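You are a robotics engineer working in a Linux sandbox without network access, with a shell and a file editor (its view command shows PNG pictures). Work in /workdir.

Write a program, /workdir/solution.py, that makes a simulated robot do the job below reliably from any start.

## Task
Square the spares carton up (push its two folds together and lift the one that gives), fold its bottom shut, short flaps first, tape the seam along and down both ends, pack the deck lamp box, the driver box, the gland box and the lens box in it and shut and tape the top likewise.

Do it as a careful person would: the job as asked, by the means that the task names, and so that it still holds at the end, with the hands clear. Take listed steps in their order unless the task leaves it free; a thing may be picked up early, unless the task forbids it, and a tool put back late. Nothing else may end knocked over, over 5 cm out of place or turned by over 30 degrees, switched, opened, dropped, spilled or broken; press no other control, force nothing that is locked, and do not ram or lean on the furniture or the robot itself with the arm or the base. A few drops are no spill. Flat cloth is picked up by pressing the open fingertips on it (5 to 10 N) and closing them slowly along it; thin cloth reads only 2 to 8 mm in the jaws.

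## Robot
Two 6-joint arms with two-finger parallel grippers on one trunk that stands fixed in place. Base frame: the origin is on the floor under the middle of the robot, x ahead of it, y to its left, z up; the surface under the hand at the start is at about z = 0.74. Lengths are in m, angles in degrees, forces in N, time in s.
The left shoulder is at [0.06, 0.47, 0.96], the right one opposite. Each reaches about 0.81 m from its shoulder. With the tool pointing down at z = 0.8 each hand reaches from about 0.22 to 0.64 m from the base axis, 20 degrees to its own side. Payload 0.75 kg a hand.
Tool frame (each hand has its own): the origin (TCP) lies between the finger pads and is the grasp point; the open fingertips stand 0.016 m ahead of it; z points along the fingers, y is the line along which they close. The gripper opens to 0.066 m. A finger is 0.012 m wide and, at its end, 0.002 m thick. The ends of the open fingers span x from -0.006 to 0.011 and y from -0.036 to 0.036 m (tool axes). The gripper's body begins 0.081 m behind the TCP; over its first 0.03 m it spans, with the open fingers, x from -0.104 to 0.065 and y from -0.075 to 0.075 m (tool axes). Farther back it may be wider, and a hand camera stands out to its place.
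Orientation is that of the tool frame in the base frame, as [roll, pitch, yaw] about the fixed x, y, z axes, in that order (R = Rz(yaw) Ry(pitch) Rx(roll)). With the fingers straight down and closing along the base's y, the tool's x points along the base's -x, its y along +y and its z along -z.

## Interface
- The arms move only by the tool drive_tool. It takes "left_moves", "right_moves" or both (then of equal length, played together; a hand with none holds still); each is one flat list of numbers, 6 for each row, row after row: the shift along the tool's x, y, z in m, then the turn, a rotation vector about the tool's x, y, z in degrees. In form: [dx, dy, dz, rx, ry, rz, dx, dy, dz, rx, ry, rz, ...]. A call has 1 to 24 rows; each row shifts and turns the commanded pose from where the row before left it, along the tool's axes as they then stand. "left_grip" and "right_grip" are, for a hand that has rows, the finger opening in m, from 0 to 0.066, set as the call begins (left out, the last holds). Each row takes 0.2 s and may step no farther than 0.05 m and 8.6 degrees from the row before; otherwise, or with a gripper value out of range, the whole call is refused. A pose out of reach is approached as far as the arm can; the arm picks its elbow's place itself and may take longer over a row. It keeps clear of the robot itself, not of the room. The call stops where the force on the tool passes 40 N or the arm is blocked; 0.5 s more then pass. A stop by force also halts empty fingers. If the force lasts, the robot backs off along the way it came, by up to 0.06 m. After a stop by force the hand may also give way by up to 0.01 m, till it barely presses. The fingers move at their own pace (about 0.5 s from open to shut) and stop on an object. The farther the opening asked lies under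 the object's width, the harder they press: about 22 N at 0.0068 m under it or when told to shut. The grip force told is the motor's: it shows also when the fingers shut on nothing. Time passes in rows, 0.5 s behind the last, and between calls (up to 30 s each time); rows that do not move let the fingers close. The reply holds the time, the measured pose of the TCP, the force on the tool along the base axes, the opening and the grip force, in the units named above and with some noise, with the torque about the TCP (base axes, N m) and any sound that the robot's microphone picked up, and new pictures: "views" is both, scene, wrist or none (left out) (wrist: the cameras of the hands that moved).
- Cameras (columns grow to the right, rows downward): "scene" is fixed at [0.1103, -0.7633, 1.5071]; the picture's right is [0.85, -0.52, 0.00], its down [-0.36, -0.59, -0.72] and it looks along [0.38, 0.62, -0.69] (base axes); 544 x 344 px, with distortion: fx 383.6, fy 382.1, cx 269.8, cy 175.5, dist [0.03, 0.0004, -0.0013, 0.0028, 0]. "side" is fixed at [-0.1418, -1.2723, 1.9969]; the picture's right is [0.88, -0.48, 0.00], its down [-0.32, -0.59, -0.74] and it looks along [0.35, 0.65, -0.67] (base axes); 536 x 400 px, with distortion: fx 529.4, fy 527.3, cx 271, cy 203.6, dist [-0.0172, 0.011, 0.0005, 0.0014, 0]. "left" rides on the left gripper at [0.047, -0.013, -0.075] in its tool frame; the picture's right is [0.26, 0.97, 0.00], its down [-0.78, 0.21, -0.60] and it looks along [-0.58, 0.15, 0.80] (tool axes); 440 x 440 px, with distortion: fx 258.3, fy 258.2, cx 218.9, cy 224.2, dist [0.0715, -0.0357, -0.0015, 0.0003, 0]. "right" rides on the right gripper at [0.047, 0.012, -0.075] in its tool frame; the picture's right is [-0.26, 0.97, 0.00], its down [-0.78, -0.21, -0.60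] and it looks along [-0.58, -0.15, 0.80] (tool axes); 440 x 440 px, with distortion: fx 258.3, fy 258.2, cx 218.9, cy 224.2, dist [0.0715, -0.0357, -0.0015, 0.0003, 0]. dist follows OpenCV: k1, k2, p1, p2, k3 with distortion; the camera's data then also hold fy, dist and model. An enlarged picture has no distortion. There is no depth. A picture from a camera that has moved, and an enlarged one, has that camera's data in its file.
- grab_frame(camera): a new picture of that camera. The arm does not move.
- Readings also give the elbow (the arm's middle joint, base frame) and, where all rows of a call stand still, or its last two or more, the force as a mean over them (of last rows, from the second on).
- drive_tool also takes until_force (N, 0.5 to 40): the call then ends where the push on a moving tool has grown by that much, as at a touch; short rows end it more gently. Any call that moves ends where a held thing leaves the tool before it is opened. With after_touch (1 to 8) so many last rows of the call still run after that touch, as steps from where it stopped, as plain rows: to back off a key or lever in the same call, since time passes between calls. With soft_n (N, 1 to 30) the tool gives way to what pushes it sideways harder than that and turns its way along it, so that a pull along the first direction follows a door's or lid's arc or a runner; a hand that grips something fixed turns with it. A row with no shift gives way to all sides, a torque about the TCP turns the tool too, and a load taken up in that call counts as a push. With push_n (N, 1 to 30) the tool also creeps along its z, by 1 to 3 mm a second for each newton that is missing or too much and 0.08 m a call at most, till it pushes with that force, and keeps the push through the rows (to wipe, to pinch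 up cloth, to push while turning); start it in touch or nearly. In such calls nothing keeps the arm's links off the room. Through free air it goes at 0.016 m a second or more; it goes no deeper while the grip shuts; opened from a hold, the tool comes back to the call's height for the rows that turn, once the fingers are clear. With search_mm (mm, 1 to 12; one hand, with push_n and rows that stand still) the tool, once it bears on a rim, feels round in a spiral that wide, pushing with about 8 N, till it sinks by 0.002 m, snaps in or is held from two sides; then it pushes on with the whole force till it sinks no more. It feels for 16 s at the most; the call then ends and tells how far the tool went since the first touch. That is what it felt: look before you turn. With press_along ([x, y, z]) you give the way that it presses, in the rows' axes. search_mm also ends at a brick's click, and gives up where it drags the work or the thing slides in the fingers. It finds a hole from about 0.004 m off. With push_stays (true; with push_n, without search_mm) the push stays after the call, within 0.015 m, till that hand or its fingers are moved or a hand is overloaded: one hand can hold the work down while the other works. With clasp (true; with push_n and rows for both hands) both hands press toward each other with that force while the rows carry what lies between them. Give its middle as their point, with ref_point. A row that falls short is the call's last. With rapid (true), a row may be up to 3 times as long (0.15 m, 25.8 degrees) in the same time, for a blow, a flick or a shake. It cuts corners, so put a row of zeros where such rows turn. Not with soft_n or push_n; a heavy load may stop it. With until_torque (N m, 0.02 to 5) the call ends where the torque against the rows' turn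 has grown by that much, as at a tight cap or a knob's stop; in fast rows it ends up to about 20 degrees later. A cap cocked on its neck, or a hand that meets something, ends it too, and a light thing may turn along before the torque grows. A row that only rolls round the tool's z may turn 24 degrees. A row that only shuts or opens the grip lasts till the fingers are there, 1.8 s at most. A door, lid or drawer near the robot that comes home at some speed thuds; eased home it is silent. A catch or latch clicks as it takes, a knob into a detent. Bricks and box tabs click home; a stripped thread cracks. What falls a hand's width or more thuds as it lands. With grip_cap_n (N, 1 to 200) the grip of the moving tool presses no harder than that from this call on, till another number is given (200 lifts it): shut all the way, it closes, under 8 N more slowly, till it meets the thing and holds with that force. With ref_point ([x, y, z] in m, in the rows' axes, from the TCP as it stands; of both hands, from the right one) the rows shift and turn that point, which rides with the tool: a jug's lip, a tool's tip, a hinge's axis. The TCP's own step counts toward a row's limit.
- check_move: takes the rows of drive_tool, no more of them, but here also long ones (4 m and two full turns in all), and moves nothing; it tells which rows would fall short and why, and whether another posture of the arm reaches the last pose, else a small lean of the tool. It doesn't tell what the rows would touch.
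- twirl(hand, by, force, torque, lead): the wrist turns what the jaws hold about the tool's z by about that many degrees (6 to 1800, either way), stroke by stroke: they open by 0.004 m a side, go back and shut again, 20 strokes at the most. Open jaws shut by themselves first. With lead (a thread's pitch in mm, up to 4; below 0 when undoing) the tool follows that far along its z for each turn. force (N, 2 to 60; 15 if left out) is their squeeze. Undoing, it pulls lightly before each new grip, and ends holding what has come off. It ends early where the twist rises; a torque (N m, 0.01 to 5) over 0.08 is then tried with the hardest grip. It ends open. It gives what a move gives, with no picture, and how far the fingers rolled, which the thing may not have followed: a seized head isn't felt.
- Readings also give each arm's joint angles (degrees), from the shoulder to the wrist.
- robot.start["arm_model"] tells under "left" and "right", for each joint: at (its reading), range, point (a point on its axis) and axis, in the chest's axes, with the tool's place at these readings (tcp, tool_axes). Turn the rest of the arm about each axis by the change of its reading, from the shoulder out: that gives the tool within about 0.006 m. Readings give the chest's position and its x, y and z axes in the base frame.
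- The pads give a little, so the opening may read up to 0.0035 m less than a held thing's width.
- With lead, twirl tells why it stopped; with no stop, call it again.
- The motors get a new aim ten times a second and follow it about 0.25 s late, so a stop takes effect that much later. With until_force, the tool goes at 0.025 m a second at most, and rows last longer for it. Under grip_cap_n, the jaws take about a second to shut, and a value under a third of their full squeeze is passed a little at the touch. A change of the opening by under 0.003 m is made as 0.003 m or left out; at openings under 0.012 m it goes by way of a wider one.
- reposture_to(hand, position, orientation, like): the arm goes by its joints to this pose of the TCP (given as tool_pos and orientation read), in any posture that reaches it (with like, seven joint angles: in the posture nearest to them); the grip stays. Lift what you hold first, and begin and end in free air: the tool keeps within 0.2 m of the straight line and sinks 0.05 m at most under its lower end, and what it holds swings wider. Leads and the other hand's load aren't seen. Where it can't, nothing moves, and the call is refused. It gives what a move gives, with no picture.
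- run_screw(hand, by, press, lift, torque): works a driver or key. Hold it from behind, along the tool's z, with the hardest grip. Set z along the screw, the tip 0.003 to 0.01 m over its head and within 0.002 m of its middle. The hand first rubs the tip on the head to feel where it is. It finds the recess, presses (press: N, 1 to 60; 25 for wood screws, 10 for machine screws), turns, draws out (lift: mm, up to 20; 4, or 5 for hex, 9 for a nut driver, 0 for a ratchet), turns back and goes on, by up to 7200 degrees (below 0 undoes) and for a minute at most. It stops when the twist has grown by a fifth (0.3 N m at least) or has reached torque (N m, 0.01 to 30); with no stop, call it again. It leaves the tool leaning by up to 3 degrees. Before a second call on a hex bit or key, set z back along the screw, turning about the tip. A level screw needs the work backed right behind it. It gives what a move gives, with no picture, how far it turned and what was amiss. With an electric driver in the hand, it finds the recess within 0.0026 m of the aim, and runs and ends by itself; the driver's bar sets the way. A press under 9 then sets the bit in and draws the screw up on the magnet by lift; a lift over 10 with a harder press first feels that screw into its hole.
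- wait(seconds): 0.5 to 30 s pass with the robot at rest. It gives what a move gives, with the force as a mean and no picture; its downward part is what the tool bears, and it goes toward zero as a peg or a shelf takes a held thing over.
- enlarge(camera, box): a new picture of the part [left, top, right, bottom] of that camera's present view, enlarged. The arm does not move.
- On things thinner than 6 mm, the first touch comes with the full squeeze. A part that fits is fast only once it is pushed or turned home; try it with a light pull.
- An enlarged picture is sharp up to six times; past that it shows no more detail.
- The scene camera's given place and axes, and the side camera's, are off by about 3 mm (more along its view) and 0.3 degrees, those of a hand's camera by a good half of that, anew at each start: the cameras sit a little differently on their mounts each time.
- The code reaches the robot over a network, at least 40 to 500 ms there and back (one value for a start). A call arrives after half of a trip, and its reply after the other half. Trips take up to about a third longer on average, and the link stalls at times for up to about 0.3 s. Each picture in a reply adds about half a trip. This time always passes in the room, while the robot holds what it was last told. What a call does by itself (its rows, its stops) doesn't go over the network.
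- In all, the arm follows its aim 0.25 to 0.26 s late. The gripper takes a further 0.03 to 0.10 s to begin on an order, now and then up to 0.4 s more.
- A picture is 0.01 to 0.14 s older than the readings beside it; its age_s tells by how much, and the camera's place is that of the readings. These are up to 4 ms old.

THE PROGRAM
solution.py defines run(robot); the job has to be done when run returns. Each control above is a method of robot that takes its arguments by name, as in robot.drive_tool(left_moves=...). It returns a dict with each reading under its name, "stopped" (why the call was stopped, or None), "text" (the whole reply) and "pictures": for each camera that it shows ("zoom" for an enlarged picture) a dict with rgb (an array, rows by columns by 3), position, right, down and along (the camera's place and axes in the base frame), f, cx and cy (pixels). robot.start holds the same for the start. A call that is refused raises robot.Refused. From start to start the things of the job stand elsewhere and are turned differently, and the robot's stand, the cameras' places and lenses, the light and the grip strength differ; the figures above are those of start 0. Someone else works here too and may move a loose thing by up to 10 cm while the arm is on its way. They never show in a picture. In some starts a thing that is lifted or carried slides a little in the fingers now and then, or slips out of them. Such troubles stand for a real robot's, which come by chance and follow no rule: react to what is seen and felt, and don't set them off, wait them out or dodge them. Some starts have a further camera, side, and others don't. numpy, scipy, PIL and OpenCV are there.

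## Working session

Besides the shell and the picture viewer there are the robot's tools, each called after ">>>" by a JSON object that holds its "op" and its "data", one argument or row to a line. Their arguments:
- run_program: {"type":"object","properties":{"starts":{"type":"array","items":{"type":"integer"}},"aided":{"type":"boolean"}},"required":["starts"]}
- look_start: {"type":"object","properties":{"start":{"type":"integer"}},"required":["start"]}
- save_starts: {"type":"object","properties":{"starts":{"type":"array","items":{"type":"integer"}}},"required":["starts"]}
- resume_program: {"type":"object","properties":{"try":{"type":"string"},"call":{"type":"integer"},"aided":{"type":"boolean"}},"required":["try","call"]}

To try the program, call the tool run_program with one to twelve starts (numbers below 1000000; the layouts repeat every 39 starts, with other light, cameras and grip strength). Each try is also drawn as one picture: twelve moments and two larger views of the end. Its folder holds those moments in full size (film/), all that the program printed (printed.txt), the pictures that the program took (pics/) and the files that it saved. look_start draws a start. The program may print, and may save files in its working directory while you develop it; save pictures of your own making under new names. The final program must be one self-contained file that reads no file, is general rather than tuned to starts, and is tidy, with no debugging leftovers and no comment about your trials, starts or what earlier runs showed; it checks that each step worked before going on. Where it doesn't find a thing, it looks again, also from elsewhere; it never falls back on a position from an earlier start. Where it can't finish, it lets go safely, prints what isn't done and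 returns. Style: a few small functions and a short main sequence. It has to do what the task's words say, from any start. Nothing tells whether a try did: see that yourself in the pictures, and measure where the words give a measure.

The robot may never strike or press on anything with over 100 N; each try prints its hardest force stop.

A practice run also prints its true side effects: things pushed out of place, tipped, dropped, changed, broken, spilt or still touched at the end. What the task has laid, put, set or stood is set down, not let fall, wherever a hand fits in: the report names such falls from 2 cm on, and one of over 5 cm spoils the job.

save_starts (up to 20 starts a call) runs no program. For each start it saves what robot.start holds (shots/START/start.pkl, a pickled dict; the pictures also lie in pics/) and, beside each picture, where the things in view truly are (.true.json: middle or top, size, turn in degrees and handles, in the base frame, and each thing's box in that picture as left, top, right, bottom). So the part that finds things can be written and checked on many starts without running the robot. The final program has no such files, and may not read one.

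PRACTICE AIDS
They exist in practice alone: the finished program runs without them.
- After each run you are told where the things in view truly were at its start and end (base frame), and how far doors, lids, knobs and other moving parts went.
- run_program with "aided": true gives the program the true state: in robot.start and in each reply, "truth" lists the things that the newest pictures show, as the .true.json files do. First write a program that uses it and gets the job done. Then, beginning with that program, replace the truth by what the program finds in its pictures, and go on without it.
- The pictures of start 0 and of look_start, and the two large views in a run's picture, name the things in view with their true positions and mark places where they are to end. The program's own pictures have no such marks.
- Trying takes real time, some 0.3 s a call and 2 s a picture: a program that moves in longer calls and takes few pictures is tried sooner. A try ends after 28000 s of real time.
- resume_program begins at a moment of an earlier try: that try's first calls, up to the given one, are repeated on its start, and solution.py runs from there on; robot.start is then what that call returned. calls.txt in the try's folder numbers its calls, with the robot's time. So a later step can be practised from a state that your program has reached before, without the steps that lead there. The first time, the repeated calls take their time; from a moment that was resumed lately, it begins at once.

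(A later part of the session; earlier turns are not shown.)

```bash
cd /workdir; cat dev/steps.py
```

```text
# ------------------------------------------------------------------- steps

def for_both(path_of):
    return {hand: path_of(hand) for hand in HANDS}


def part(paths, start, end=None):
    return {hand: path[start:end] for hand, path in paths.items()}


def first_reached(hand, paths):
    """The first of the paths that the arm follows with room to spare, else the one that comes nearest to that."""
    return max(paths, key=lambda path: min(0, best_posture(hand, path)[0] - 4,
                                           *[1000 * (REACH - stretch(hand, pose)) - 8 for pose in path]))


def hover(grasp):
    return moved(grasp, 0.03 * Z - 0.08 * grasp[1][:, 2])


def close_in(rig, hand, place, spot, grasps_at, lift):
    """Put the open fingers round a thing, after a look from just above; gives the grasp."""
    grasps = grasps_at(place)
    for _ in range(3):
        if not grasps:
            break
        aimed = grasps[0]
        rig.travel(**{hand: [hover(aimed), up(aimed, 0.05), aimed, up(aimed, lift)]})
        open_fingers(rig, hand)
        place = spot(rig.look(hand), place)
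        grasps = [] if place is None else grasps_at(place)
        for grasp in grasps:
            if steps_between(aimed, grasp, 0.02, 15) == 1:
                rig.move(**{hand: [up(grasp, 0.05), grasp]}, step=0.025)
                rig.settle(**{hand: grasp})
                return grasp
    raise Failed("a thing is no longer where it was seen")


def drag_flat(rig, flat, place):
    """Press on the flat carton and slide it to the place; to turn it too, both hands have to reach it."""
    def path(hand, along, across):
        count = int(max(norm((flat.place - place) / (0.04, 0.04, 7)), 1)) + 2
        return [tips(c.at(along, across, 0.01), aim(c.az - 90 + 62 * MIRROR[hand], 74))
                for c in (flat.toward(place, share) for share in np.linspace(0, 1, count))]

    options = [{hand: path(hand, along, across) for hand, along in points.items()} for points in (
        {"left": 0.05, "right": -0.17}, {"right": -0.06}) for across in (0, 0.04, -0.04, 0.08)]
    paths = next((paths for paths in options if all(within_reach(hand, [up(path[0], 0.1), *path])
                                                    for hand, path in paths.items())), options[4])
    if "left" not in paths:
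        rig.go_home("left")
    rig.travel(**{hand: [up(path[0], 0.1), *path] for hand, path in paths.items()})
    rig.move(**{hand: up(path[0], 0.03) for hand, path in paths.items()})
    rig.bear(**paths)
    rig.shift(**dict.fromkeys(paths, 0.1 * Z))


def fold_hook(flat, angle, ahead, down, lean=28):
    """Right fingertip at the flat carton's free fold, once that is lifted by the angle."""
    across = np.clip(0.318 - flat.at(-0.262, 0, 0)[0], -0.02, 0.035)
    point = flat.at(ahead - 0.112 - 0.15 * cos(angle), across, 0.15 * sin(angle) + 0.002 - down)
    axes = spin(-flat.along * lean) @ aim(flat.az, 88, -45)
    return tips(point + 0.033 * axes[:, 1] * np.sign(axes[:, 1] @ flat.along) + 0.006 * axes[:, 0], axes)


def square_up(rig, flat):
    """The left hand backs one fold; the right pushes the other toward it, lifts it and bends it past square."""
    def backing(el, back=0.0, height=0.0):
        return tips(flat.at(0.111 + back, 0, height), aim(flat.az + 180, el))

    opened = 90 + flat.shear
    low = {"left": backing(72, 0.024), "right": fold_hook(flat, opened, -0.021, 0.002)}
    rig.travel(left=[up(low["left"], 0.1), low["left"]],
               right=[up(low["right"], 0.1), low["right"], fold_hook(flat, 90, 0, 0, 12), fold_hook(flat, 135, 0, 0, 12)])
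    rig.move(**for_both(lambda hand: up(low[hand], 0.03)))
    rig.bear(**for_both(lambda hand: [low[hand]]))
    left, right = (rig.at(hand)[0][2] - low[hand][0][2] + 0.001 for hand in HANDS)

    def hooks(*rows):
        return [up(fold_hook(flat, max(angle, opened), *row), right) for angle, *row in rows]

    rig.move(left=up(low["left"], left), right=up(low["right"], right))
    rig.move(left=backing(72, 0, left), step=0.01, right=hooks(
        (0, 0, 0.002), *[(angle, ahead, 0.002) for angle, ahead in (
            (0, 0.018), (7, 0.018), (15, 0.015), (20, 0.013), (30, 0.01), (40, 0.008), (50, 0.007))]))
    rig.move(left=[backing(el, 0, left + 0.001 * i) for i, el in enumerate((62, 54, 48, 45), 1)], step=0.01,
             right=hooks((60, 0.006, 0.002, 24), (70, 0.005, 0.005, 18), (80, 0.004, 0.01, 12), (88, 0.002, 0.016, 12)))
    rig.move(left=[moved(rig.goal("left"), out * flat.along + rise * Z) for out, rise in ((0.03, 0.01), (0.13, 0.15))])
    rig.move(right=hooks(*[(angle, 0.002, 0.016, 12) for angle in (100, 110, 120, 130, 135)]), step=0.01, rest=15)
    rig.move(right=hooks(*[(angle, 0, 0.008, 12) for angle in (125, 115, 105, 95)],
                         (85, 0, -0.01, 12), (80, 0, -0.06, 12)), step=0.01)


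# For each stance, across and upward: where the hands clasp, and how far the carton reaches from its middle.
CLASP_POINT = ((0, 0.09), (0, 0.128), (-0.02, 0.09))
EXTENT = (((-0.127, 0.127), (-0.077, 0.077)), ((-0.077, 0.077), (-0.127, 0.053)), ((-0.127, 0.053), (-0.077, 0.077)))


def tumble(rig, carton, place):
    """Clasp the end walls, lift the carton, roll it forward by a quarter turn and set it down at the place."""
    offset = vec(*CLASP_POINT[carton.stance]) - (0, MIDDLE_HEIGHT[carton.stance])
    corners = list(itertools.product(*EXTENT[carton.stance]))

    def pose(hand, twist, share, gap, lift=0.0, steeper=0):
        c, angle = carton.toward(place, share), 90 * share
        roll = np.array([[cos(angle), sin(angle)], [-sin(angle), cos(angle)]])
        across, height = roll @ offset - (0, min(roll[1] @ corner for corner in corners))
        axes = aim(c.az + 180, 12) if hand == "left" else spin(c.along * (angle - twist)) @ aim(c.az, 12 + steeper)
        return tips(c.at(END[hand] * gap / 2, across, height + lift), axes)

    rows = ((0, 0.4, 0.12, 13), (0, 0.28, 0.015), (0, 0.24), (0, 0.211),
            *[(share, 0.211, 0.025) for share in np.linspace(0, 1, 7)], (1, 0.211), (1, 0.29), (1, 0.4, 0.12, 13))
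    paths = for_both(lambda hand: first_reached(hand, [[pose(hand, twist, *row) for row in rows] for twist in (55, 45, 35)]))
    rig.travel(**paths)
    rig.move(**part(paths, 1, 3), grips={"left": 0, "right": OPEN})
    rig.move(**part(paths, 3, 4), step=0.007)
    rig.move(**part(paths, 4, 11), step=0.02, turn=5)
    rig.move(**part(paths, 11, 13), step=0.01)
    rig.move(**part(paths, 13))


def slide(rig, carton, place):
    """Pinch both upright short flaps and slide the carton to the place."""
    def path(hand, lean):
        way = [tips(c.at(END[hand] * 0.121, 0, c.rim + 0.044), spin(-c.across * END[hand] * lean) @ aim(c.az - 90, 90))
               for c in (carton.toward(place, share) for share in np.linspace(0, 1, 5))]
        return [up(way[0], 0.07), *way, up(way[-1], 0.07)]

    paths = for_both(lambda hand: first_reached(hand, [path(hand, lean) for lean in (12, 18, 24)]))
    rig.travel(**paths)
    rig.move(**part(paths, 1, 2), grips=for_both(lambda hand: OPEN), step=0.02)
    rig.grip(left=0, right=0)
    rig.move(**part(paths, 2, 6), step=0.015, turn=4)
    rig.grip(left=OPEN, right=OPEN)
    rig.move(**part(paths, 6))


def slide_by_corners(rig, carton, place):
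    """Set the open fingers astride two opposite corners and slide the carton to the place."""
    def pose(hand, share, gap=0.0, lift=0.0):
        c, end = carton.toward(place, share), END[hand]
        corner = c.at(end * 0.1145, end * 0.0775, c.rim - 0.045 + lift)
        return tips(corner + end * (gap * heading(c.az - 45) - OPEN / 2 * heading(c.az - 60)), aim(c.az + 60 + 90 * end, 41))

    paths = for_both(lambda hand: [pose(hand, 0, 0.03, 0.14), pose(hand, 0, 0.025),
                                   *[pose(hand, share) for share in np.linspace(0, 1, 5)],
                                   pose(hand, 1, 0.025), pose(hand, 1, 0.03, 0.14)])
    rig.travel(**paths)
    rig.move(**part(paths, 1, 2), grips=for_both(lambda hand: OPEN), step=0.025)
    rig.move(**part(paths, 2, 8), step=0.008, turn=3)
    rig.move(**part(paths, 8))


def on_flap(hinge, inward, angle, radius, off):
    """A point off the outside of a flap that is folded inward by the angle."""
    return hinge + radius * (Z * cos(angle) + inward * sin(angle)) + off * (Z * sin(angle) - inward * cos(angle))


def fold_short_flaps(rig, carton):
    """Bend both short flaps well past flat, so that they stay down when they spring back."""
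    def pose(hand, angle, el, radius=0.042, off=0.005):
        inward = -END[hand] * carton.along
        return tips(on_flap(carton.at(END[hand] * 0.112, 0, carton.rim - 0.004), inward, angle, radius, off),
                    aim(azimuth(inward), el, 55))

    def path(hand, steepest):
        rows = ((0, 50, 0.055, 0.03), (0, 50, 0.055), (25, 50, 0.052), (50, 55, 0.048), (75, 62, 0.045), (100, 68),
                (120, 74), (135, 82), (148, 88), (110, 74), (85, 70), (80, 58, 0.042, 0.125))
        return [up(pose(hand, 0, 50, 0.055, 0.035), 0.06),
                *[pose(hand, angle, min(el, steepest), *point) for angle, el, *point in rows]]

    paths = for_both(lambda hand: first_reached(hand, [path(hand, steepest) for steepest in (88, 83, 78, 73)]))
    rig.travel(**paths)
    rig.move(**part(paths, 1, 2), grips=for_both(lambda hand: 0))
    rig.move(**part(paths, 2, 8), step=0.01, turn=4)
    rig.push_along(**part(paths, 8, 10))
    rig.call("wait", seconds=10)
    rig.move(**part(paths, 10, 12), step=0.012, turn=4)
    rig.move(**part(paths, 12))
    return True


def fold_long_flap(rig, carton, hand):
    """Fold the long flap on the hand's side flat; it springs back half way. Tells whether it was felt there.
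    The other hand backs the carton under the rim; an empty one, lest it tip, low on its flap while that stands."""
    def pose(hand, radius, angle, off=0.007):
        hinge = carton.at(0, END[hand] * 0.076, carton.rim)
        return tips(on_flap(hinge, -END[hand] * carton.across, angle, radius, off),
                    aim(carton.az + 150 + angle / 9, 33 + angle / 8, 90) if hand == "left" else aim(carton.az - 35, 55, 90))

    other, angles = HANDS[hand == "left"], dict(zip(HANDS, carton.flaps[2:]))
    radius, backing = (0.055, 0.032) if angles[other] < 12 and carton.stance == BOTTOM_UP else (0.046, -0.011)
    first = max(angles[hand] - 12, 0)
    push, back = partial(pose, hand, radius), partial(pose, other, backing, 0)
    paths = {hand: [up(push(first, 0.03), 0.06 * cos(first)), push(first, 0.022),
                    *map(push, np.linspace(first, 96, 9)), push(70), push(45), up(push(30, 0.027), 0.06)],
             other: [up(back(0.03), 0.08), back(0.022), *[back()] * 11, up(back(0.03), 0.08)]}
    rig.travel(**paths)
    rig.move(**part(paths, 1, 2), grips=for_both(lambda hand: 0))
    rig.push_along(**part(paths, 2, 11))
    rig.call("wait", seconds=8)
    borne = rig.strain(hand).max() > 0.7
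    rig.move(**part(paths, 11, 13), step=0.012)
    rig.move(**part(paths, 13))
    return borne


# ---------------------------------------------------------------- tape gun

GUN_MIDDLE, GUN_MASS, GUN_SQUEEZE, GUN_SAG = vec(0.02, 0, 0), 0.43, 24, 0.012
WALL, LEG = 0.126, 0.046


class Roller:
    """The roller of the held tape gun. Its rows give its place along the seam, its height over the top,
    and how the handle leans ahead and aside."""

    def __init__(self, rig, carton, grasp):
        self.rig, self.carton, self.grasp, self.row = rig, carton, grasp, vec(-0.17, 0.035, -40, 0)

    def pose(self, row):
        c, (along, height, lean, aside) = self.carton, row
        axes = spin(c.along * aside) @ spin(-c.across * lean) @ np.column_stack([-Z, -c.along, -c.across])
        point = c.at(along, GUN_SAG * max(sin(lean), 0), c.rim + 0.002 + height)
        return point + axes @ (self.grasp[0] - ROLLER), axes @ self.grasp[1]

    def path(self, *rows):
        return [self.pose(row) for a, b in zip((self.row, *rows), rows)
                for row in np.linspace(a, b, int(abs(b[2] - a[2]) / 8) + 2)[1:]]

    def go(self, *rows, step=0.008):
        """Follow the rows; tells whether tape was heard to come off the roll."""
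        self.rig.heard = ""
        self.rig.move(right=self.path(*rows), step=step, turn=4.5)
        self.row = vec(*rows[-1])
        return "rip" in self.rig.heard

    def nudge(self, along=0.0, height=0.0):
        return self.go(self.row + (along, height, 0, 0))

    def point(self):
        (point, axes), (at, turn) = self.rig.at("right"), self.grasp
        return point + axes @ turn.T @ (ROLLER - at)

    def place(self):
        """Where the roller is by the readings: along the seam, and over the top."""
        way = self.point() - self.carton.at(0, 0, self.carton.rim + 0.002)
        return way @ self.carton.along, way[2]

    def centre(self):
        """Tilt the gun till the left camera shows the roller in line with the seam."""
        for _ in range(4):
            self.go(self.row)
            off, (at, turn) = off_seam(self.rig.look("left"), self.carton, self.point()), self.grasp
            if abs(off) < 0.005:
                return
            self.grasp = at, spin(-Y * np.degrees(off / (ROLLER - at)[0])) @ turn
        raise Failed("the roller couldn't be lined up with the seam")


def on_gun(place):
    """The grasp on the handle; a little askew where it would roll the wrist to its end."""
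    point = vec(*place[:2], GUN_HEIGHT) + spin(Z * place[2]) @ GUN_GRASP[0]
    out = azimuth(point - SHOULDER["right"])
    turn = wrap(place[2] - out)
    return point, spin(Z * (out + np.copysign(max(abs(turn), 13), turn + 4))) @ GUN_GRASP[1]


def lifted(grasp):
    """High over the grasp, and no farther out than the arm reaches there."""
    out = (grasp[0] - SHOULDER["right"]) * (1, 1, 0)
    return moved(grasp, 0.3 * Z - unit(out) * max(norm(out) - 0.43, 0))


def take_gun(rig, place, homes):
    """Pick the gun up by its handle; it is to go back to where it was first taken from."""
    grasp = close_in(rig, "right", place, spot_gun, lambda place: [on_gun(place)], 0.15)
    homes.append(grasp)
    rig.grip(right=0, squeeze=GUN_SQUEEZE)
    if not 0.019 < rig.width("right") < 0.027:
        raise Failed("the fingers missed the tape gun's handle")
    arm = rig.arms["right"]
    arm.load, arm.taken_from = (GUN_MASS, GUN_GRASP[1].T @ (GUN_MIDDLE - GUN_GRASP[0])), homes[0]
    rig.move(right=up(grasp, 0.15), step=0.015)
    rig.move(right=lifted(grasp), step=0.025)


def laying_way(nose, az, length, roll, on_edge):
    """Poses that put a hanging gun down, nose first: on a side if it stood on edge, else turned over."""
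    rows = (((25, 25), (38, 38), (52, 52), (65, 65)) if on_edge
            else ((18, 50), (30, 50), (42, 50), (52, 50), (66, 35), (78, 15), (90, 0)))
    way = [(nose + length * (Z * cos(angle) - heading(az) * sin(angle)) + 0.027 * sin(angle) * Z,
            spin(heading(az - 90) * lean) @ aim(az + 180, 90, roll)) for angle, lean in rows]
    return [up(way[0], 0.06), *way]


def fetching_way(middle, axes, home):
    """Poses that grasp a fallen gun by its handle's end, lift it till it hangs, and lay it down at home."""
    ahead, on_edge = azimuth(axes[:, 0]), abs(axes[2, 2]) < 0.7
    nose = vec(*home[0][:2], TABLE) + 0.195 * home[1] @ GUN_GRASP[1][0]
    for aside, el, back, turn, roll, twist in itertools.product(
            (0, 20, -20), (90, 108, 70, 55), (0.03, 0.005), (0, 30), (0, 180), (90, -90) if on_edge else [0]):
        point = middle - back * axes[:, 0] - 0.015 * Z
        grasp = tips(vec(*point[:2], max(point[2], TABLE + 0.006)), spin(heading(ahead) * aside) @ aim(ahead, el, roll))
        way = [up(grasp, 0.12), grasp, up(grasp, 0.1), (vec(*lifted(grasp)[0][:2], TABLE + 0.33), aim(ahead, 90, roll)),
               *laying_way(nose, azimuth(nose - home[0]) + turn, 0.242 + back, roll + twist, on_edge)]
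        if within_reach("right", way):
            return way
    raise Failed("the fallen tape gun is out of reach")


def fetch_gun(rig, home):
    way = fetching_way(*find_handle(rig), home)
    rig.travel(right=way)
    rig.move(right=way[1], step=0.02)
    rig.settle(right=way[1])
    rig.grip(right=0, squeeze=GUN_SQUEEZE)
    for poses, share in ((way[2:3], 0.5), (way[3:6], 1), (way[6:], 0.5)):
        if not 0.018 < rig.width("right") < 0.042:
            raise Failed("the tape gun's handle isn't in the fingers")
        rig.arms["right"].load = (share * GUN_MASS, vec(0, 0, 0))
        with suppress(Failed):
            rig.move(right=poses, step=0.015, turn=5)
    rig.release("right")
    rig.move(right=moved(way[-1], 0.05 * Z - 0.06 * way[-1][1][:, 2]), step=0.02)


def carrying(az, pitch=10):
    """Joint angles that hold the right hand high, its jaws pointing upward by the pitch."""
    return vec(az, -25, 125, 0, -10 - pitch, 0)


def right_the_gun(rig, carton):
    """Point the jaws upward till the drooping gun has sunk square to them, and bring it to the carton."""
    roller, pitch = Roller(rig, carton, GUN_GRASP), 58
    for _ in range(3):
        rig.swing("right", carrying(0, pitch))
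        rig.call("wait", seconds=1.5)
        rig.reposture("right", *roller.path(roller.row, (-WALL, -LEG, -65, 6), (0, 0, 0, 0), (WALL, 0, 78, 15)))
        roller.grasp = see_held_gun(rig, carton)
        droop = np.degrees(np.arcsin(roller.grasp[1][0, 2]))
        if droop < 4:
            return roller
        pitch = min(pitch + droop + 5, 88)
    raise Failed("the tape gun sits askew in the hand")


def return_gun(rig):
    """Lay the gun back, a little short of its place: it droops, and slides ahead as it settles."""
    pose, q = rig.arms["right"].taken_from, rig.arms["right"].q
    pose = moved(pose, -0.008 * pose[1] @ GUN_GRASP[1][0])
    if q[4] < 0:
        way = [*np.linspace(q, carrying(q[0] * 0.75), 12), *np.linspace(carrying(q[0] * 0.75), carrying(0), 8)]
        rig.move(right=[forward("right", each) for each in way], step=0.03)
    rig.reposture("right", lifted(pose), up(pose, 0.16), pose)
    rig.move(right=up(pose, 0.16), step=0.03)
    with suppress(Failed):
        rig.move(right=up(pose, 0.002), step=0.01)
        rig.arms["right"].load = NO_LOAD
        rig.move(right=pose)
    rig.release("right")
    rig.move(right=up(pose, 0.15))


def hold_flaps(rig, carton):
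    """Press both long flaps flat with the open left fingers, either side of the gap between them."""
    across = FLAP / 2 * (sin(carton.flaps[3]) - sin(carton.flaps[2]))
    path = [tips(carton.at(0.01, share * across, carton.rim + height), aim(carton.az + 180, 45))
            for share, height in ((1, 0.1), (1, 0.065), (1, 0.035), (0, -0.03))]
    rig.travel(left=path)
    rig.move(left=path[1], grips={"left": OPEN})
    rig.settle(left=path[1])
    rig.move(left=path[2:], step=0.008)
    if not 0.026 < rig.at("left")[0][2] - path[-1][0][2] < 0.046:
        raise Failed("the flaps don't lie flat")


def hold_aside(rig, carton):
    """Move the left hand's hold off the seam, out of the roller's way."""
    points = [carton.at(along, across, carton.rim + height)
              for along, across, height in ((0.07, 0.07, 0.04), (0.04, 0.058, 0.02), (0.04, 0.058, -0.03))]
    path = first_reached("left", [[tips(point, aim(carton.az + turn, 38)) for point in points] for turn in range(118, 136, 3)])
    rig.shift(left=0.07 * Z)
    rig.move(left=path[:2], grips={"left": 0})
    rig.move(left=path[2], step=0.01)


def tape_first_end(roller):
    """Push the roller against the near end till the tape takes, roll it up the wall and onto the top."""
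    lean = -62 if roller.carton.stance == UPRIGHT else -70
    roller.go((-WALL - 0.02, -LEG, lean, 6), step=0.02)
    stuck = any(roller.nudge(push) for push in (0.019, *[0.003] * 9))
    along, onto = roller.row[0] + 0.003, np.clip(roller.place()[0] + WALL, 0, 0.012) - 0.102
    if not (roller.go((along, -LEG, lean, 6), (along + 0.001, -0.025, -70, 6), (along + 0.002, 0, -70, 6),
                      (-0.112, 0.022, -65, 0), (-0.11, 0.022, 0, 0), (onto, 0.02, 0, 0)) or stuck):
        raise Failed("the tape didn't take")


def tape_along(roller, to):
    """Bear down on the roller and run it along the seam; should it sink, it has dropped off the edge."""
    for _ in range(8):
        along, height = roller.row[0], roller.place()[1]
        missing = 0.013 - (height - roller.row[1])
        if height < -0.016:
            roller.go((along, 0.02, 0, 0), (along + 0.012, 0.02, 0, 0))
        elif missing > 0.002:
            roller.nudge(height=-min(missing, 0.013))
        else:
            roller.go((to, roller.row[1], 0, 0))
            return
    raise Failed("the roller didn't meet the top")


def tape_second_end(rig, roller):
    """Push the roller against the far end: the gun turns in the jaws, so that it runs down the wall. Then cut."""
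    shut = rig.width("right")
    roller.go((0.1, 0.011, 10, 0), (0.108, 0.011, 65, 0), (0.13, 0.005, 78, 8), (0.136, -0.013, 78, 15), (0.106, -0.013, 78, 15))
    while roller.row[0] > 0.07 and rig.width("right") < shut + 0.0034:
        roller.nudge(-0.006)
    roller.grasp, roller.row = (roller.grasp[0], spin(Z * 15) @ roller.grasp[1]), vec(WALL + 0.01, -LEG, 60, 15)
    roller.go((0.16, -0.035, 55, 5), (0.2, -0.035, 35, -5), (0.25, -0.03, 15, -5), (0.19, 0.03, 5, 0), step=0.012)


def lay_tape(rig, carton):
    roller = right_the_gun(rig, carton)
    hold_flaps(rig, carton)
    roller.centre()
    tape_first_end(roller)
    roller.centre()
    tape_along(roller, -0.05)
    hold_aside(rig, carton)
    tape_along(roller, 0.03)
    tape_along(roller, 0.098)
    tape_second_end(rig, roller)
    return_gun(rig)
    rig.shift(left=0.1 * Z + 0.06 * carton.along)


# ------------------------------------------------------------------- boxes

PACKING_EL, FLOOR, EASY_SPOT = 65, 0.008, vec(0.42, 0.15)
# In the carton: each box's place along and across, and how far along it first pushes the one before it.
PACKING = {"deck lamp box": (0.026, -0.038, 0), "driver box": (-0.035, 0.019, 0),
           "gland box": (0.032, 0.027, -0.074), "lens box": (-0.033, 0.017, 0)}


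def box_grasps(name, place, els=(90, 80, 70, 60, 50), ahead=0.0, height=0.012):
    """The grasps across the box that the left arm reaches, the best first."""
    options = []
    for el, turn in itertools.product(els, range(0, 360, 90 if name == "deck lamp box" else 180)):
        az = place[2] + turn
        grasp = tips(vec(*place[:2], TABLE + height) + ahead * heading(az), aim(az, el))
        if within_reach("left", [hover(grasp), up(grasp, 0.05), grasp]):
            options.append((abs(wrap(az - azimuth(grasp[0] - SHOULDER["left"]))) / 20 - el, grasp))
    return [grasp for _, grasp in sorted(options, key=lambda o: o[0])]


def packing_grasps(name, place):
    """The grasps for packing; none where the hand would come too near the carton."""
    els = [PACKING_EL] if place[1] > PARKING_Y - 0.05 else []
    return box_grasps(name, place, els, 0.036 - abs(PACKING[name][1]), BOXES[name][2] - 0.011)


def surely_reached(grasps_at, name, place):
    """Whether the box can be grasped, even if a closer look shows it a little elsewhere."""
    out = azimuth(place - SHOULDER["left"])
    return all(grasps_at(name, place + 0.018 * heading(out + turn)) for turn in (0, 90, 180, 270))


def take_box(rig, name, place, grasps_at, lift):
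    grasp = close_in(rig, "left", place, partial(spot_box, name), partial(grasps_at, name), lift)
    rig.grip(left=0)
    if not -0.005 < rig.width("left") - BOXES[name][1] < 0.004:
        raise Failed(f"the fingers missed the {name}")
    rig.arms["left"].taken_from = grasp
    rig.move(left=up(grasp, lift))
    return grasp


def set_box_down(rig, pose):
    rig.travel(left=[up(pose, max(rig.goal("left")[0][2] - pose[0][2], 0.08)), pose])
    rig.move(left=[up(pose, 0.015), up(pose, 0.001)], step=0.015)
    rig.release("left")
    rig.move(left=up(pose, 0.1))


def drag_box(rig, name, place):
    """Press on a box that the left hand can't get round, and slide it toward a spot where it can."""
    way = vec(*(EASY_SPOT - place[:2]), 0)
    start = vec(*place[:2], TABLE + BOXES[name][2]) - 0.005 * unit(way)
    points = [start + share * way * min(1, 0.14 / norm(way)) for share in np.linspace(0, 1, 5)]
    for el, hand, inward in itertools.product((70, 60, 50, 44, 38), HANDS, (False, True)):
        path = [tips(point, aim(190 if inward else azimuth(point - SHOULDER[hand]), el)) for point in points]
        path = [up(path[0], 0.08), up(path[0], 0.025), *path, up(path[-1], 0.09)]
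        if within_reach(hand, path):
            rig.travel(**{hand: path})
            rig.move(**{hand: path[1]}, step=0.02, grips={hand: 0.018})
            rig.bear(**{hand: path[2:-1]})
            rig.move(**{hand: path[-1]})
            return rig.go_home("right")
    raise Failed(f"the {name} is out of reach")


def park(rig, name, boxes, places):
    """Stand the box out of the carton's way, by the left arm; gives its new place."""
    if not surely_reached(box_grasps, name, boxes[name]):
        return drag_box(rig, name, boxes[name])
    grasp = take_box(rig, name, boxes[name], box_grasps, 0.08)
    x = max(places.parking, key=lambda x: min([0.08] + [norm((x, PARKING_Y) - place[:2])
                                                        for other, place in boxes.items() if other != name]))
    el = np.degrees(np.arcsin(min(-grasp[1][2, 2], 1)))
    set_box_down(rig, tips(vec(x, PARKING_Y, TABLE + 0.012), aim(-90, el)))
    return vec(x, PARKING_Y, 90)


def pack(rig, name, place, carton):
    """Set the box down in the carton, clear of where the short flaps will be bent in.
    One that doesn't go down to the floor is laid on the others."""
    along, across, push = PACKING[name]
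    side, height = np.sign(across), max(FLOOR + BOXES[name][2] - 0.011, 0.028)

    def pose(lift, shift=0.0):
        return tips(carton.at(along + shift, side * 0.036, height + lift), aim(carton.az - 90 * side, PACKING_EL))

    way = [drawn_in("left", pose(0.19, max(-along, 0))), pose(0.05), pose(0.011), pose(0.011, push), pose(0.011), pose(0.002)]
    take_box(rig, name, place, packing_grasps, 0.2)
    rig.travel(left=way)
    rig.move(left=way[1], step=0.025)
    with suppress(Failed):
        rig.move(left=way[2:], step=0.01)
    shift = 0.014 - along if rig.at("left")[0][2] > way[-1][0][2] + 0.013 else 0
    if shift:
        rig.move(left=[pose(0.06), pose(0.06, shift), pose(0.036, shift)], step=0.012)
    rig.release("left", BOXES[name][1] + 0.008)
    rig.move(left=drawn_in("left", pose(0.18, shift)), step=0.025)
    return True
```

```bash
cd /workdir; cat dev/core.py; cat dev/head.py
```

```text
import copy
import itertools
from contextlib import suppress
from functools import partial

import cv2
import numpy as np
from scipy import ndimage
from scipy.optimize import least_squares
from scipy.spatial.transform import Rotation

HANDS = ("left", "right")
TABLE = 0.74
OPEN = 0.066
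TIP = 0.016


class Failed(Exception):
    """A step could not be done."""


# ---------------------------------------------------------------- geometry

def vec(*values):
    return np.array(values, float)


X, Y, Z = np.eye(3)


def sin(angle):
    return np.sin(np.radians(angle))


def cos(angle):
    return np.cos(np.radians(angle))


def wrap(angle, period=360):
    return (angle + period / 2) % period - period / 2


def norm(v):
    return float(np.linalg.norm(v))


def unit(v):
    return v / norm(v)


def heading(angle):
    return vec(cos(angle), sin(angle), 0)


def azimuth(v):
    return float(np.degrees(np.arctan2(v[1], v[0])))


def spin(rotvec):
    """Rotation matrix of a rotation vector in degrees."""
    return cv2.Rodrigues(np.radians(np.asarray(rotvec, float)))[0]


def turn_of(matrix):
    return np.degrees(Rotation.from_matrix(matrix).as_rotvec())


def aim(az, el, roll=0):
    """Tool axes for fingers that point along azimuth az, el below the horizon."""
    return spin(Z * az) @ spin(Y * (90 + el)) @ spin(Z * roll)


def tips(point, axes):
    """Tool pose that has the middle of the fingertips at the point."""
    return point - TIP * axes[:, 2], axes


def moved(pose, shift):
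    return pose[0] + shift, pose[1]


def up(pose, height):
    return moved(pose, Z * height)


def steps_between(a, b, step, turn):
    return int(max(norm(b[0] - a[0]) / step, norm(turn_of(a[1].T @ b[1])) / turn)) + 1


def blend(a, b, count):
    turn = turn_of(a[1].T @ b[1])
    return [(a[0] + (b[0] - a[0]) * i / count, a[1] @ spin(turn * i / count))
            for i in range(1, count + 1)]


# -------------------------------------------------------------- kinematics

SHOULDER = {"left": vec(0.06, 0.47, 0.96), "right": vec(0.06, -0.47, 0.96)}
MIRROR = {"left": -1, "right": 1}
UPPER_ARM, FOREARM, HAND = vec(0.05955, 0, 0.3), 0.3, 0.1997
JOINT_LOW = vec(-175, -104, 2, -175, -105, -175)
JOINT_HIGH = vec(175, 70, 178, 175, 126, 175)
REACH, BODY_EDGE = 0.598, vec(0.18, 0.83)
HAND_CORNERS = np.array(list(itertools.product((-0.025, 0.045), (-0.062, 0.062), (-0.075, -0.05, -0.025))))
SAG = vec(0, 0.205, 0.12, 0.9, 0.4, 0.9)
PLAY = vec(0.17, 0.24, 0.14, 0.18, 0.27, 0.18)
PLAY_PER_LOAD = vec(0, 0.125, 0.07, 0, 0, 0)


def chain(hand, q):
    """Elbow, wrist and tool positions and the axes of forearm, wrist and tool."""
    side = MIRROR[hand]
    upper = spin(Z * side * q[0]) @ spin(Y * q[1])
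    fore = upper @ spin(Y * q[2])
    rolled = fore @ spin(Z * side * q[3])
    tool = rolled @ spin(Y * q[4]) @ spin(Z * side * q[5])
    elbow = SHOULDER[hand] + upper @ UPPER_ARM
    wrist = elbow + fore[:, 2] * FOREARM
    return elbow, wrist, wrist + tool[:, 2] * HAND, fore, rolled, tool


def forward(hand, q):
    parts = chain(hand, q)
    return parts[2], parts[5]


def stretch(hand, pose):
    return norm(pose[0] - pose[1][:, 2] * HAND - SHOULDER[hand])


def drawn_in(hand, pose):
    """The pose, as much nearer to the shoulder as the arm needs to reach it."""
    out = pose[0] - pose[1][:, 2] * HAND - SHOULDER[hand]
    return moved(pose, -unit(out) * max(norm(out) - REACH + 0.006, 0))


def postures(hand, pose):
    """The two sets of joint angles that reach a pose, or none."""
    side, upper, span = MIRROR[hand], norm(UPPER_ARM), stretch(hand, pose)
    if not 0.15 < span < REACH:
        return []
    d = pose[0] - pose[1][:, 2] * HAND - SHOULDER[hand]
    crank = np.arctan2(UPPER_ARM[0], UPPER_ARM[2])
    lift = np.arccos((upper ** 2 + span ** 2 - FOREARM ** 2) / (2 * upper * span))
    bend = np.arccos((span ** 2 - upper ** 2 - FOREARM ** 2) / (2 * upper * FOREARM))
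    q1, q2, q3 = np.degrees([np.arctan2(d[1], d[0]),
                             np.arctan2(np.hypot(d[0], d[1]), d[2]) - lift - crank, bend + crank])
    m = (spin(Z * q1) @ spin(Y * (q2 + q3))).T @ pose[1]
    q4, q5, q6 = np.degrees([np.arctan2(m[1, 2], m[0, 2]), np.arccos(np.clip(m[2, 2], -1, 1)),
                             np.arctan2(m[2, 1], -m[2, 0])])
    return [vec(side * q1, q2, q3, side * q4, q5, side * q6),
            vec(side * q1, q2, q3, side * wrap(q4 + 180), -q5, side * wrap(q6 + 180))]


def nearest_posture(hand, pose, last):
    options = [last + wrap(q - last) for q in postures(hand, pose)]
    return min(options, key=lambda q: np.abs(q - last).sum()) if options else None


def leeway(hand, poses, q):
    """Degrees that the joints keep from their ends, and from a flip, along the poses."""
    least = min((q - JOINT_LOW).min(), (JOINT_HIGH - q).min())
    for a, b in zip(poses, poses[1:]):
        for pose in blend(a, b, steps_between(a, b, 0.02, 4)):
            last, q = q, nearest_posture(hand, pose, q)
            if q is None:
                return -360
            least = min(least, (q - JOINT_LOW).min(), (JOINT_HIGH - q).min(), 30 - np.abs(q - last).max())
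    return least


def best_posture(hand, poses):
    """Leeway and joint angles at the first pose from which the others follow best."""
    options = [(leeway(hand, poses, q), q) for q in postures(hand, poses[0])]
    return max(options, default=(-360, None), key=lambda o: min(o[0], 15) - 0.01 * np.abs(o[1][[3, 5]]).sum())


def within_reach(hand, poses):
    """Whether the arm can follow the poses, with its hand clear of the robot's own front edge."""
    corners = np.concatenate([point + HAND_CORNERS @ axes.T for point, axes in poses])
    return (max(stretch(hand, pose) for pose in poses) < REACH - 0.008 and best_posture(hand, poses)[0] > 4
            and np.hypot(*np.maximum(corners[:, ::2] - BODY_EDGE, 0).T).min() > 0.02)


def gravity(hand, q, load):
    """Torque of the arm's weight and its load (kg, place in the tool) about each joint."""
    elbow, wrist, point, fore, rolled, tool = chain(hand, q)
    side, root = MIRROR[hand], SHOULDER[hand]
    masses = [((root + elbow) / 2, 0.8, 2), ((elbow + wrist) / 2, 0.6, 3),
              (wrist + 0.075 * tool[:, 2], 0.9, 6), (point + tool @ load[1], load[0], 6)]
    axes = [(root, Z), (root, fore[:, 1]), (elbow, fore[:, 1]), (wrist, side * fore[:, 2]),
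            (wrist, rolled[:, 1]), (wrist, side * tool[:, 2])]
    return vec(*[sum(9.81 * mass * (axis[1] * (at - on)[0] - axis[0] * (at - on)[1])
                     for at, mass, joints in masses if j < joints) for j, (on, axis) in enumerate(axes)])


# ------------------------------------------------------------------ motion

NO_LOAD = (0.0, vec(0, 0, 0))
HOME = {"left": (vec(0.33, 0.28, 1.0), aim(-40, 80)), "right": (vec(0.33, -0.36, 1.0), aim(20, 80))}


class Arm:
    """Where an arm is meant to be, and the command that gets it there despite sag and friction."""

    def __init__(self, hand, reading):
        self.hand, self.errors, self.casts = hand, np.zeros(12), []
        self.load, self.taken_from = NO_LOAD, None
        self.reset(reading)

    def reset(self, reading):
        """Start anew from the readings; the command is only a guess until the next move by the joints."""
        self.q, self.way, self.sure = joints_in(reading, self.hand) + self.errors[:6], np.zeros(6), False
        self.sent = self.command(self.truly(reading), self.q)

    def truly(self, reading):
        return corrected(self.hand, joints_in(reading, self.hand), self.errors, pose_in(reading, self.hand))

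    def command(self, pose, q=None):
        q = nearest_posture(self.hand, pose, self.q) if q is None else q
        if q is None:
            raise Failed(f"a place is out of the {self.hand} arm's reach")
        self.way = np.clip(self.way + (q - self.q) / 0.06, -1, 1)
        self.goal, self.q = pose, q
        torque = gravity(self.hand, q, self.load)
        lead = self.way * (PLAY + PLAY_PER_LOAD * np.abs(torque)) - SAG * torque
        return moved(forward(self.hand, q + lead - self.errors[:6]), -self.errors[6:9])

    def row_to(self, pose):
        point, axes = self.sent
        self.sent = pose
        return [float(v) for v in (*(axes.T @ (pose[0] - point)), *turn_of(axes.T @ pose[1]))]


def pose_in(reading, hand):
    return (vec(*reading[hand + "_tool_pos"]),
            Rotation.from_euler("xyz", reading[hand + "_orientation"], degrees=True).as_matrix())


def joints_in(reading, hand):
    return np.delete(reading[hand + "_joint angles"], 2)


def corrected(hand, q, errors, pose):
    """Where something on the hand truly is, given the errors of the joints' zeros and of the arm's place."""
    read, true = forward(hand, q), forward(hand, q + errors[:6])
    turn = true[1] @ read[1].T
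    return true[0] + errors[6:9] + turn @ (pose[0] - read[0]), turn @ pose[1]


class Rig:
    """Both arms, moved through poses in the base frame."""

    def __init__(self, robot):
        self.robot, self.reading, self.heard = robot, robot.start, ""
        self.arms = {hand: Arm(hand, robot.start) for hand in HANDS}

    def call(self, name, **arguments):
        self.reading = getattr(self.robot, name)(**arguments)
        self.heard += "".join(line for line in self.reading["text"].splitlines() if "heard" in line)
        return self.reading

    def goal(self, hand):
        return self.arms[hand].goal

    def at(self, hand):
        return self.arms[hand].truly(self.reading)

    def force(self, hand):
        return vec(*self.reading[hand + "_ft_force"])

    def width(self, hand):
        return self.reading[hand + "_width"]

    def holds(self, hand):
        return self.arms[hand].taken_from is not None and self.width(hand) > 0.015

    def release(self, hand, width=OPEN):
        self.arms[hand].load, self.arms[hand].taken_from = NO_LOAD, None
        with suppress(Failed):
            self.grip(**{hand: width})

    def check(self, *hands):
        """Fail if the last call didn't run to its end; the hands then start anew from where they are."""
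        if self.reading["stopped"] or "out of reach" in self.reading["text"]:
            for hand in HANDS if self.reading["stopped"] else hands:
                self.arms[hand].reset(self.reading)
            raise Failed(f"a move was cut short ({self.reading['stopped'] or 'out of reach'})")

    def rows_to(self, commands):
        count = max(steps_between(self.arms[hand].sent, pose, 0.049, 8.5) for hand, pose in commands.items())
        legs = {hand: blend(self.arms[hand].sent, pose, count) for hand, pose in commands.items()}
        return [{hand: self.arms[hand].row_to(leg[i]) for hand, leg in legs.items()} for i in range(count)]

    def play(self, rows, **extra):
        for i in range(0, len(rows), 24):
            self.call("drive_tool", **{hand + "_moves": [v for row in rows[i:i + 24] for v in row[hand]]
                                       for hand in rows[0]}, **extra)
            self.check(*rows[0])

    def move(self, step=0.04, turn=7.5, rest=0, grips=None, squeeze=None, **paths):
        """Take the named hands through their poses together."""
        paths, rows = {hand: path if isinstance(path, list) else [path] for hand, path in paths.items()}, []
        for hand, path in paths.items():
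            if leeway(hand, [self.goal(hand)] + path, self.arms[hand].q) == -360:
                raise Failed(f"a place is out of the {hand} arm's reach")
        for i in range(max(map(len, paths.values()))):
            ends = {hand: path[min(i, len(path) - 1)] for hand, path in paths.items()}
            count = max(steps_between(self.goal(hand), end, step, turn) for hand, end in ends.items())
            for poses in zip(*[blend(self.goal(hand), end, count) for hand, end in ends.items()]):
                rows += self.rows_to({hand: self.arms[hand].command(pose) for hand, pose in zip(ends, poses)})
        self.play(rows + [{hand: [0.0] * 6 for hand in paths}] * rest, **({"grip_cap_n": squeeze} if squeeze else {}),
                  **{hand + "_grip": width for hand, width in (grips or {}).items()})

    def shift(self, step=0.04, **shifts):
        self.move(step=step, **{hand: moved(self.goal(hand), by) for hand, by in shifts.items()})

    def grip(self, squeeze=200, **widths):
        self.move(rest=2 if squeeze == 200 else 6, grips=widths, squeeze=squeeze, **{hand: self.goal(hand) for hand in widths})

    def settle(self, tolerance=0.002, **poses):
        """Take out what the readings still show between the hands and these poses."""
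        for _ in range(2):
            errors = {hand: pose[0] - self.at(hand)[0] for hand, pose in poses.items()}
            errors = {hand: np.clip(e, (-0.015, -0.015, -0.003), 0.015) for hand, e in errors.items() if norm(e) > tolerance}
            if errors:
                self.shift(**errors)

    def strain(self, hand):
        """How hard the hand bears down, by its force or by how far it is held up; 1 is a firm touch."""
        return vec(self.force(hand)[2] / 8, (self.at(hand)[0][2] - self.goal(hand)[0][2]) / 0.005)

    def bear(self, **paths):
        """Take the hands through their poses, as much higher or lower as makes them bear on what is there."""
        self.move(step=0.012, **{hand: up(path[0], 0.009) for hand, path in paths.items()})
        lifts, free = dict.fromkeys(paths, 0.0065), {hand: self.strain(hand) for hand in paths}
        for poses in zip(*paths.values()):
            while True:
                self.move(step=0.02, turn=4, **{hand: up(pose, lifts[hand]) for hand, pose in zip(paths, poses)})
                strains = {hand: (self.strain(hand) - free[hand]).max() for hand in paths}
                light = [hand for hand in paths if strains[hand] < 1 and lifts[hand] > -0.016]
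                lifts = {hand: lift + (-0.0025 if hand in light else 0.0025 * (strains[hand] > 2.2)) for hand, lift in lifts.items()}
                if not light:
                    break

    def push_along(self, **paths):
        """Take the hands through their poses against a resistance, leading them by as much as they lag."""
        leads = {hand: np.zeros(3) for hand in paths}
        for poses in zip(*paths.values()):
            for _ in range(3):
                self.move(step=0.012, turn=4, **{hand: moved(pose, leads[hand]) for hand, pose in zip(paths, poses)})
                lags = {hand: pose[0] - self.at(hand)[0] for hand, pose in zip(paths, poses)}
                for hand, lag in lags.items():
                    lead = leads[hand] + lag / max(1, norm(lag) / 0.008)
                    if norm(lead) < (0.035 if norm(self.force(hand)) < 19 else norm(leads[hand])):
                        leads[hand] = lead
                if max(map(norm, lags.values())) < 0.005:
                    break

    def swing(self, hand, q):
        """Go by the joints to these angles; in halves where the way is too curved."""
        ahead = copy.copy(self.arms[hand])
        ahead.sent = ahead.command(forward(hand, q), q)
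        angles = Rotation.from_matrix(ahead.sent[1]).as_euler("xyz", degrees=True)
        try:
            self.call("reposture_to", hand=hand, position=ahead.sent[0].tolist(),
                      orientation=angles.tolist(), like=np.insert(q, 2, 0).tolist())
        except self.robot.Refused:
            if np.abs(q - self.arms[hand].q).max() < 20:
                raise Failed(f"the {hand} arm can't get to a place") from None
            self.swing(hand, (q + self.arms[hand].q) / 2)
            return self.swing(hand, q)
        ahead.sure, self.arms[hand] = True, ahead
        self.check(hand)

    def reposture(self, hand, *poses):
        """Go by the joints to the first pose, in the posture that suits the others."""
        q = best_posture(hand, poses)[1]
        if q is None:
            raise Failed(f"a place is out of the {hand} arm's reach")
        self.swing(hand, q)

    def travel(self, **paths):
        """Take the hands through free air to their first poses, ready to follow the others."""
        straight = {hand: path[0] for hand, path in paths.items() if self.arms[hand].sure
                    and leeway(hand, [self.goal(hand), *path], self.arms[hand].q) > min(8, best_posture(hand, path)[0] - 1)}
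        for hand in paths:
            if hand not in straight:
                self.reposture(hand, *paths[hand])
        try:
            if straight:
                self.move(**straight)
        except Failed:
            if self.reading["stopped"]:
                raise
            for hand in straight:
                self.reposture(hand, *paths[hand])

    def go_home(self, *hands):
        for hand in hands:
            self.travel(**{hand: [HOME[hand]]})

    def look(self, hand):
        """A new picture by the open hand, with its camera where it truly is."""
        picture, arm = self.robot.grab_frame(camera=hand)["pictures"][hand], self.arms[hand]
        view = View(picture, hand, joints_in(self.reading, hand), arm.casts)
        view.correct(arm.errors)
        return view
"""Square up a flat carton, shut and tape its bottom, pack four boxes in it, shut and tape its top."""
```

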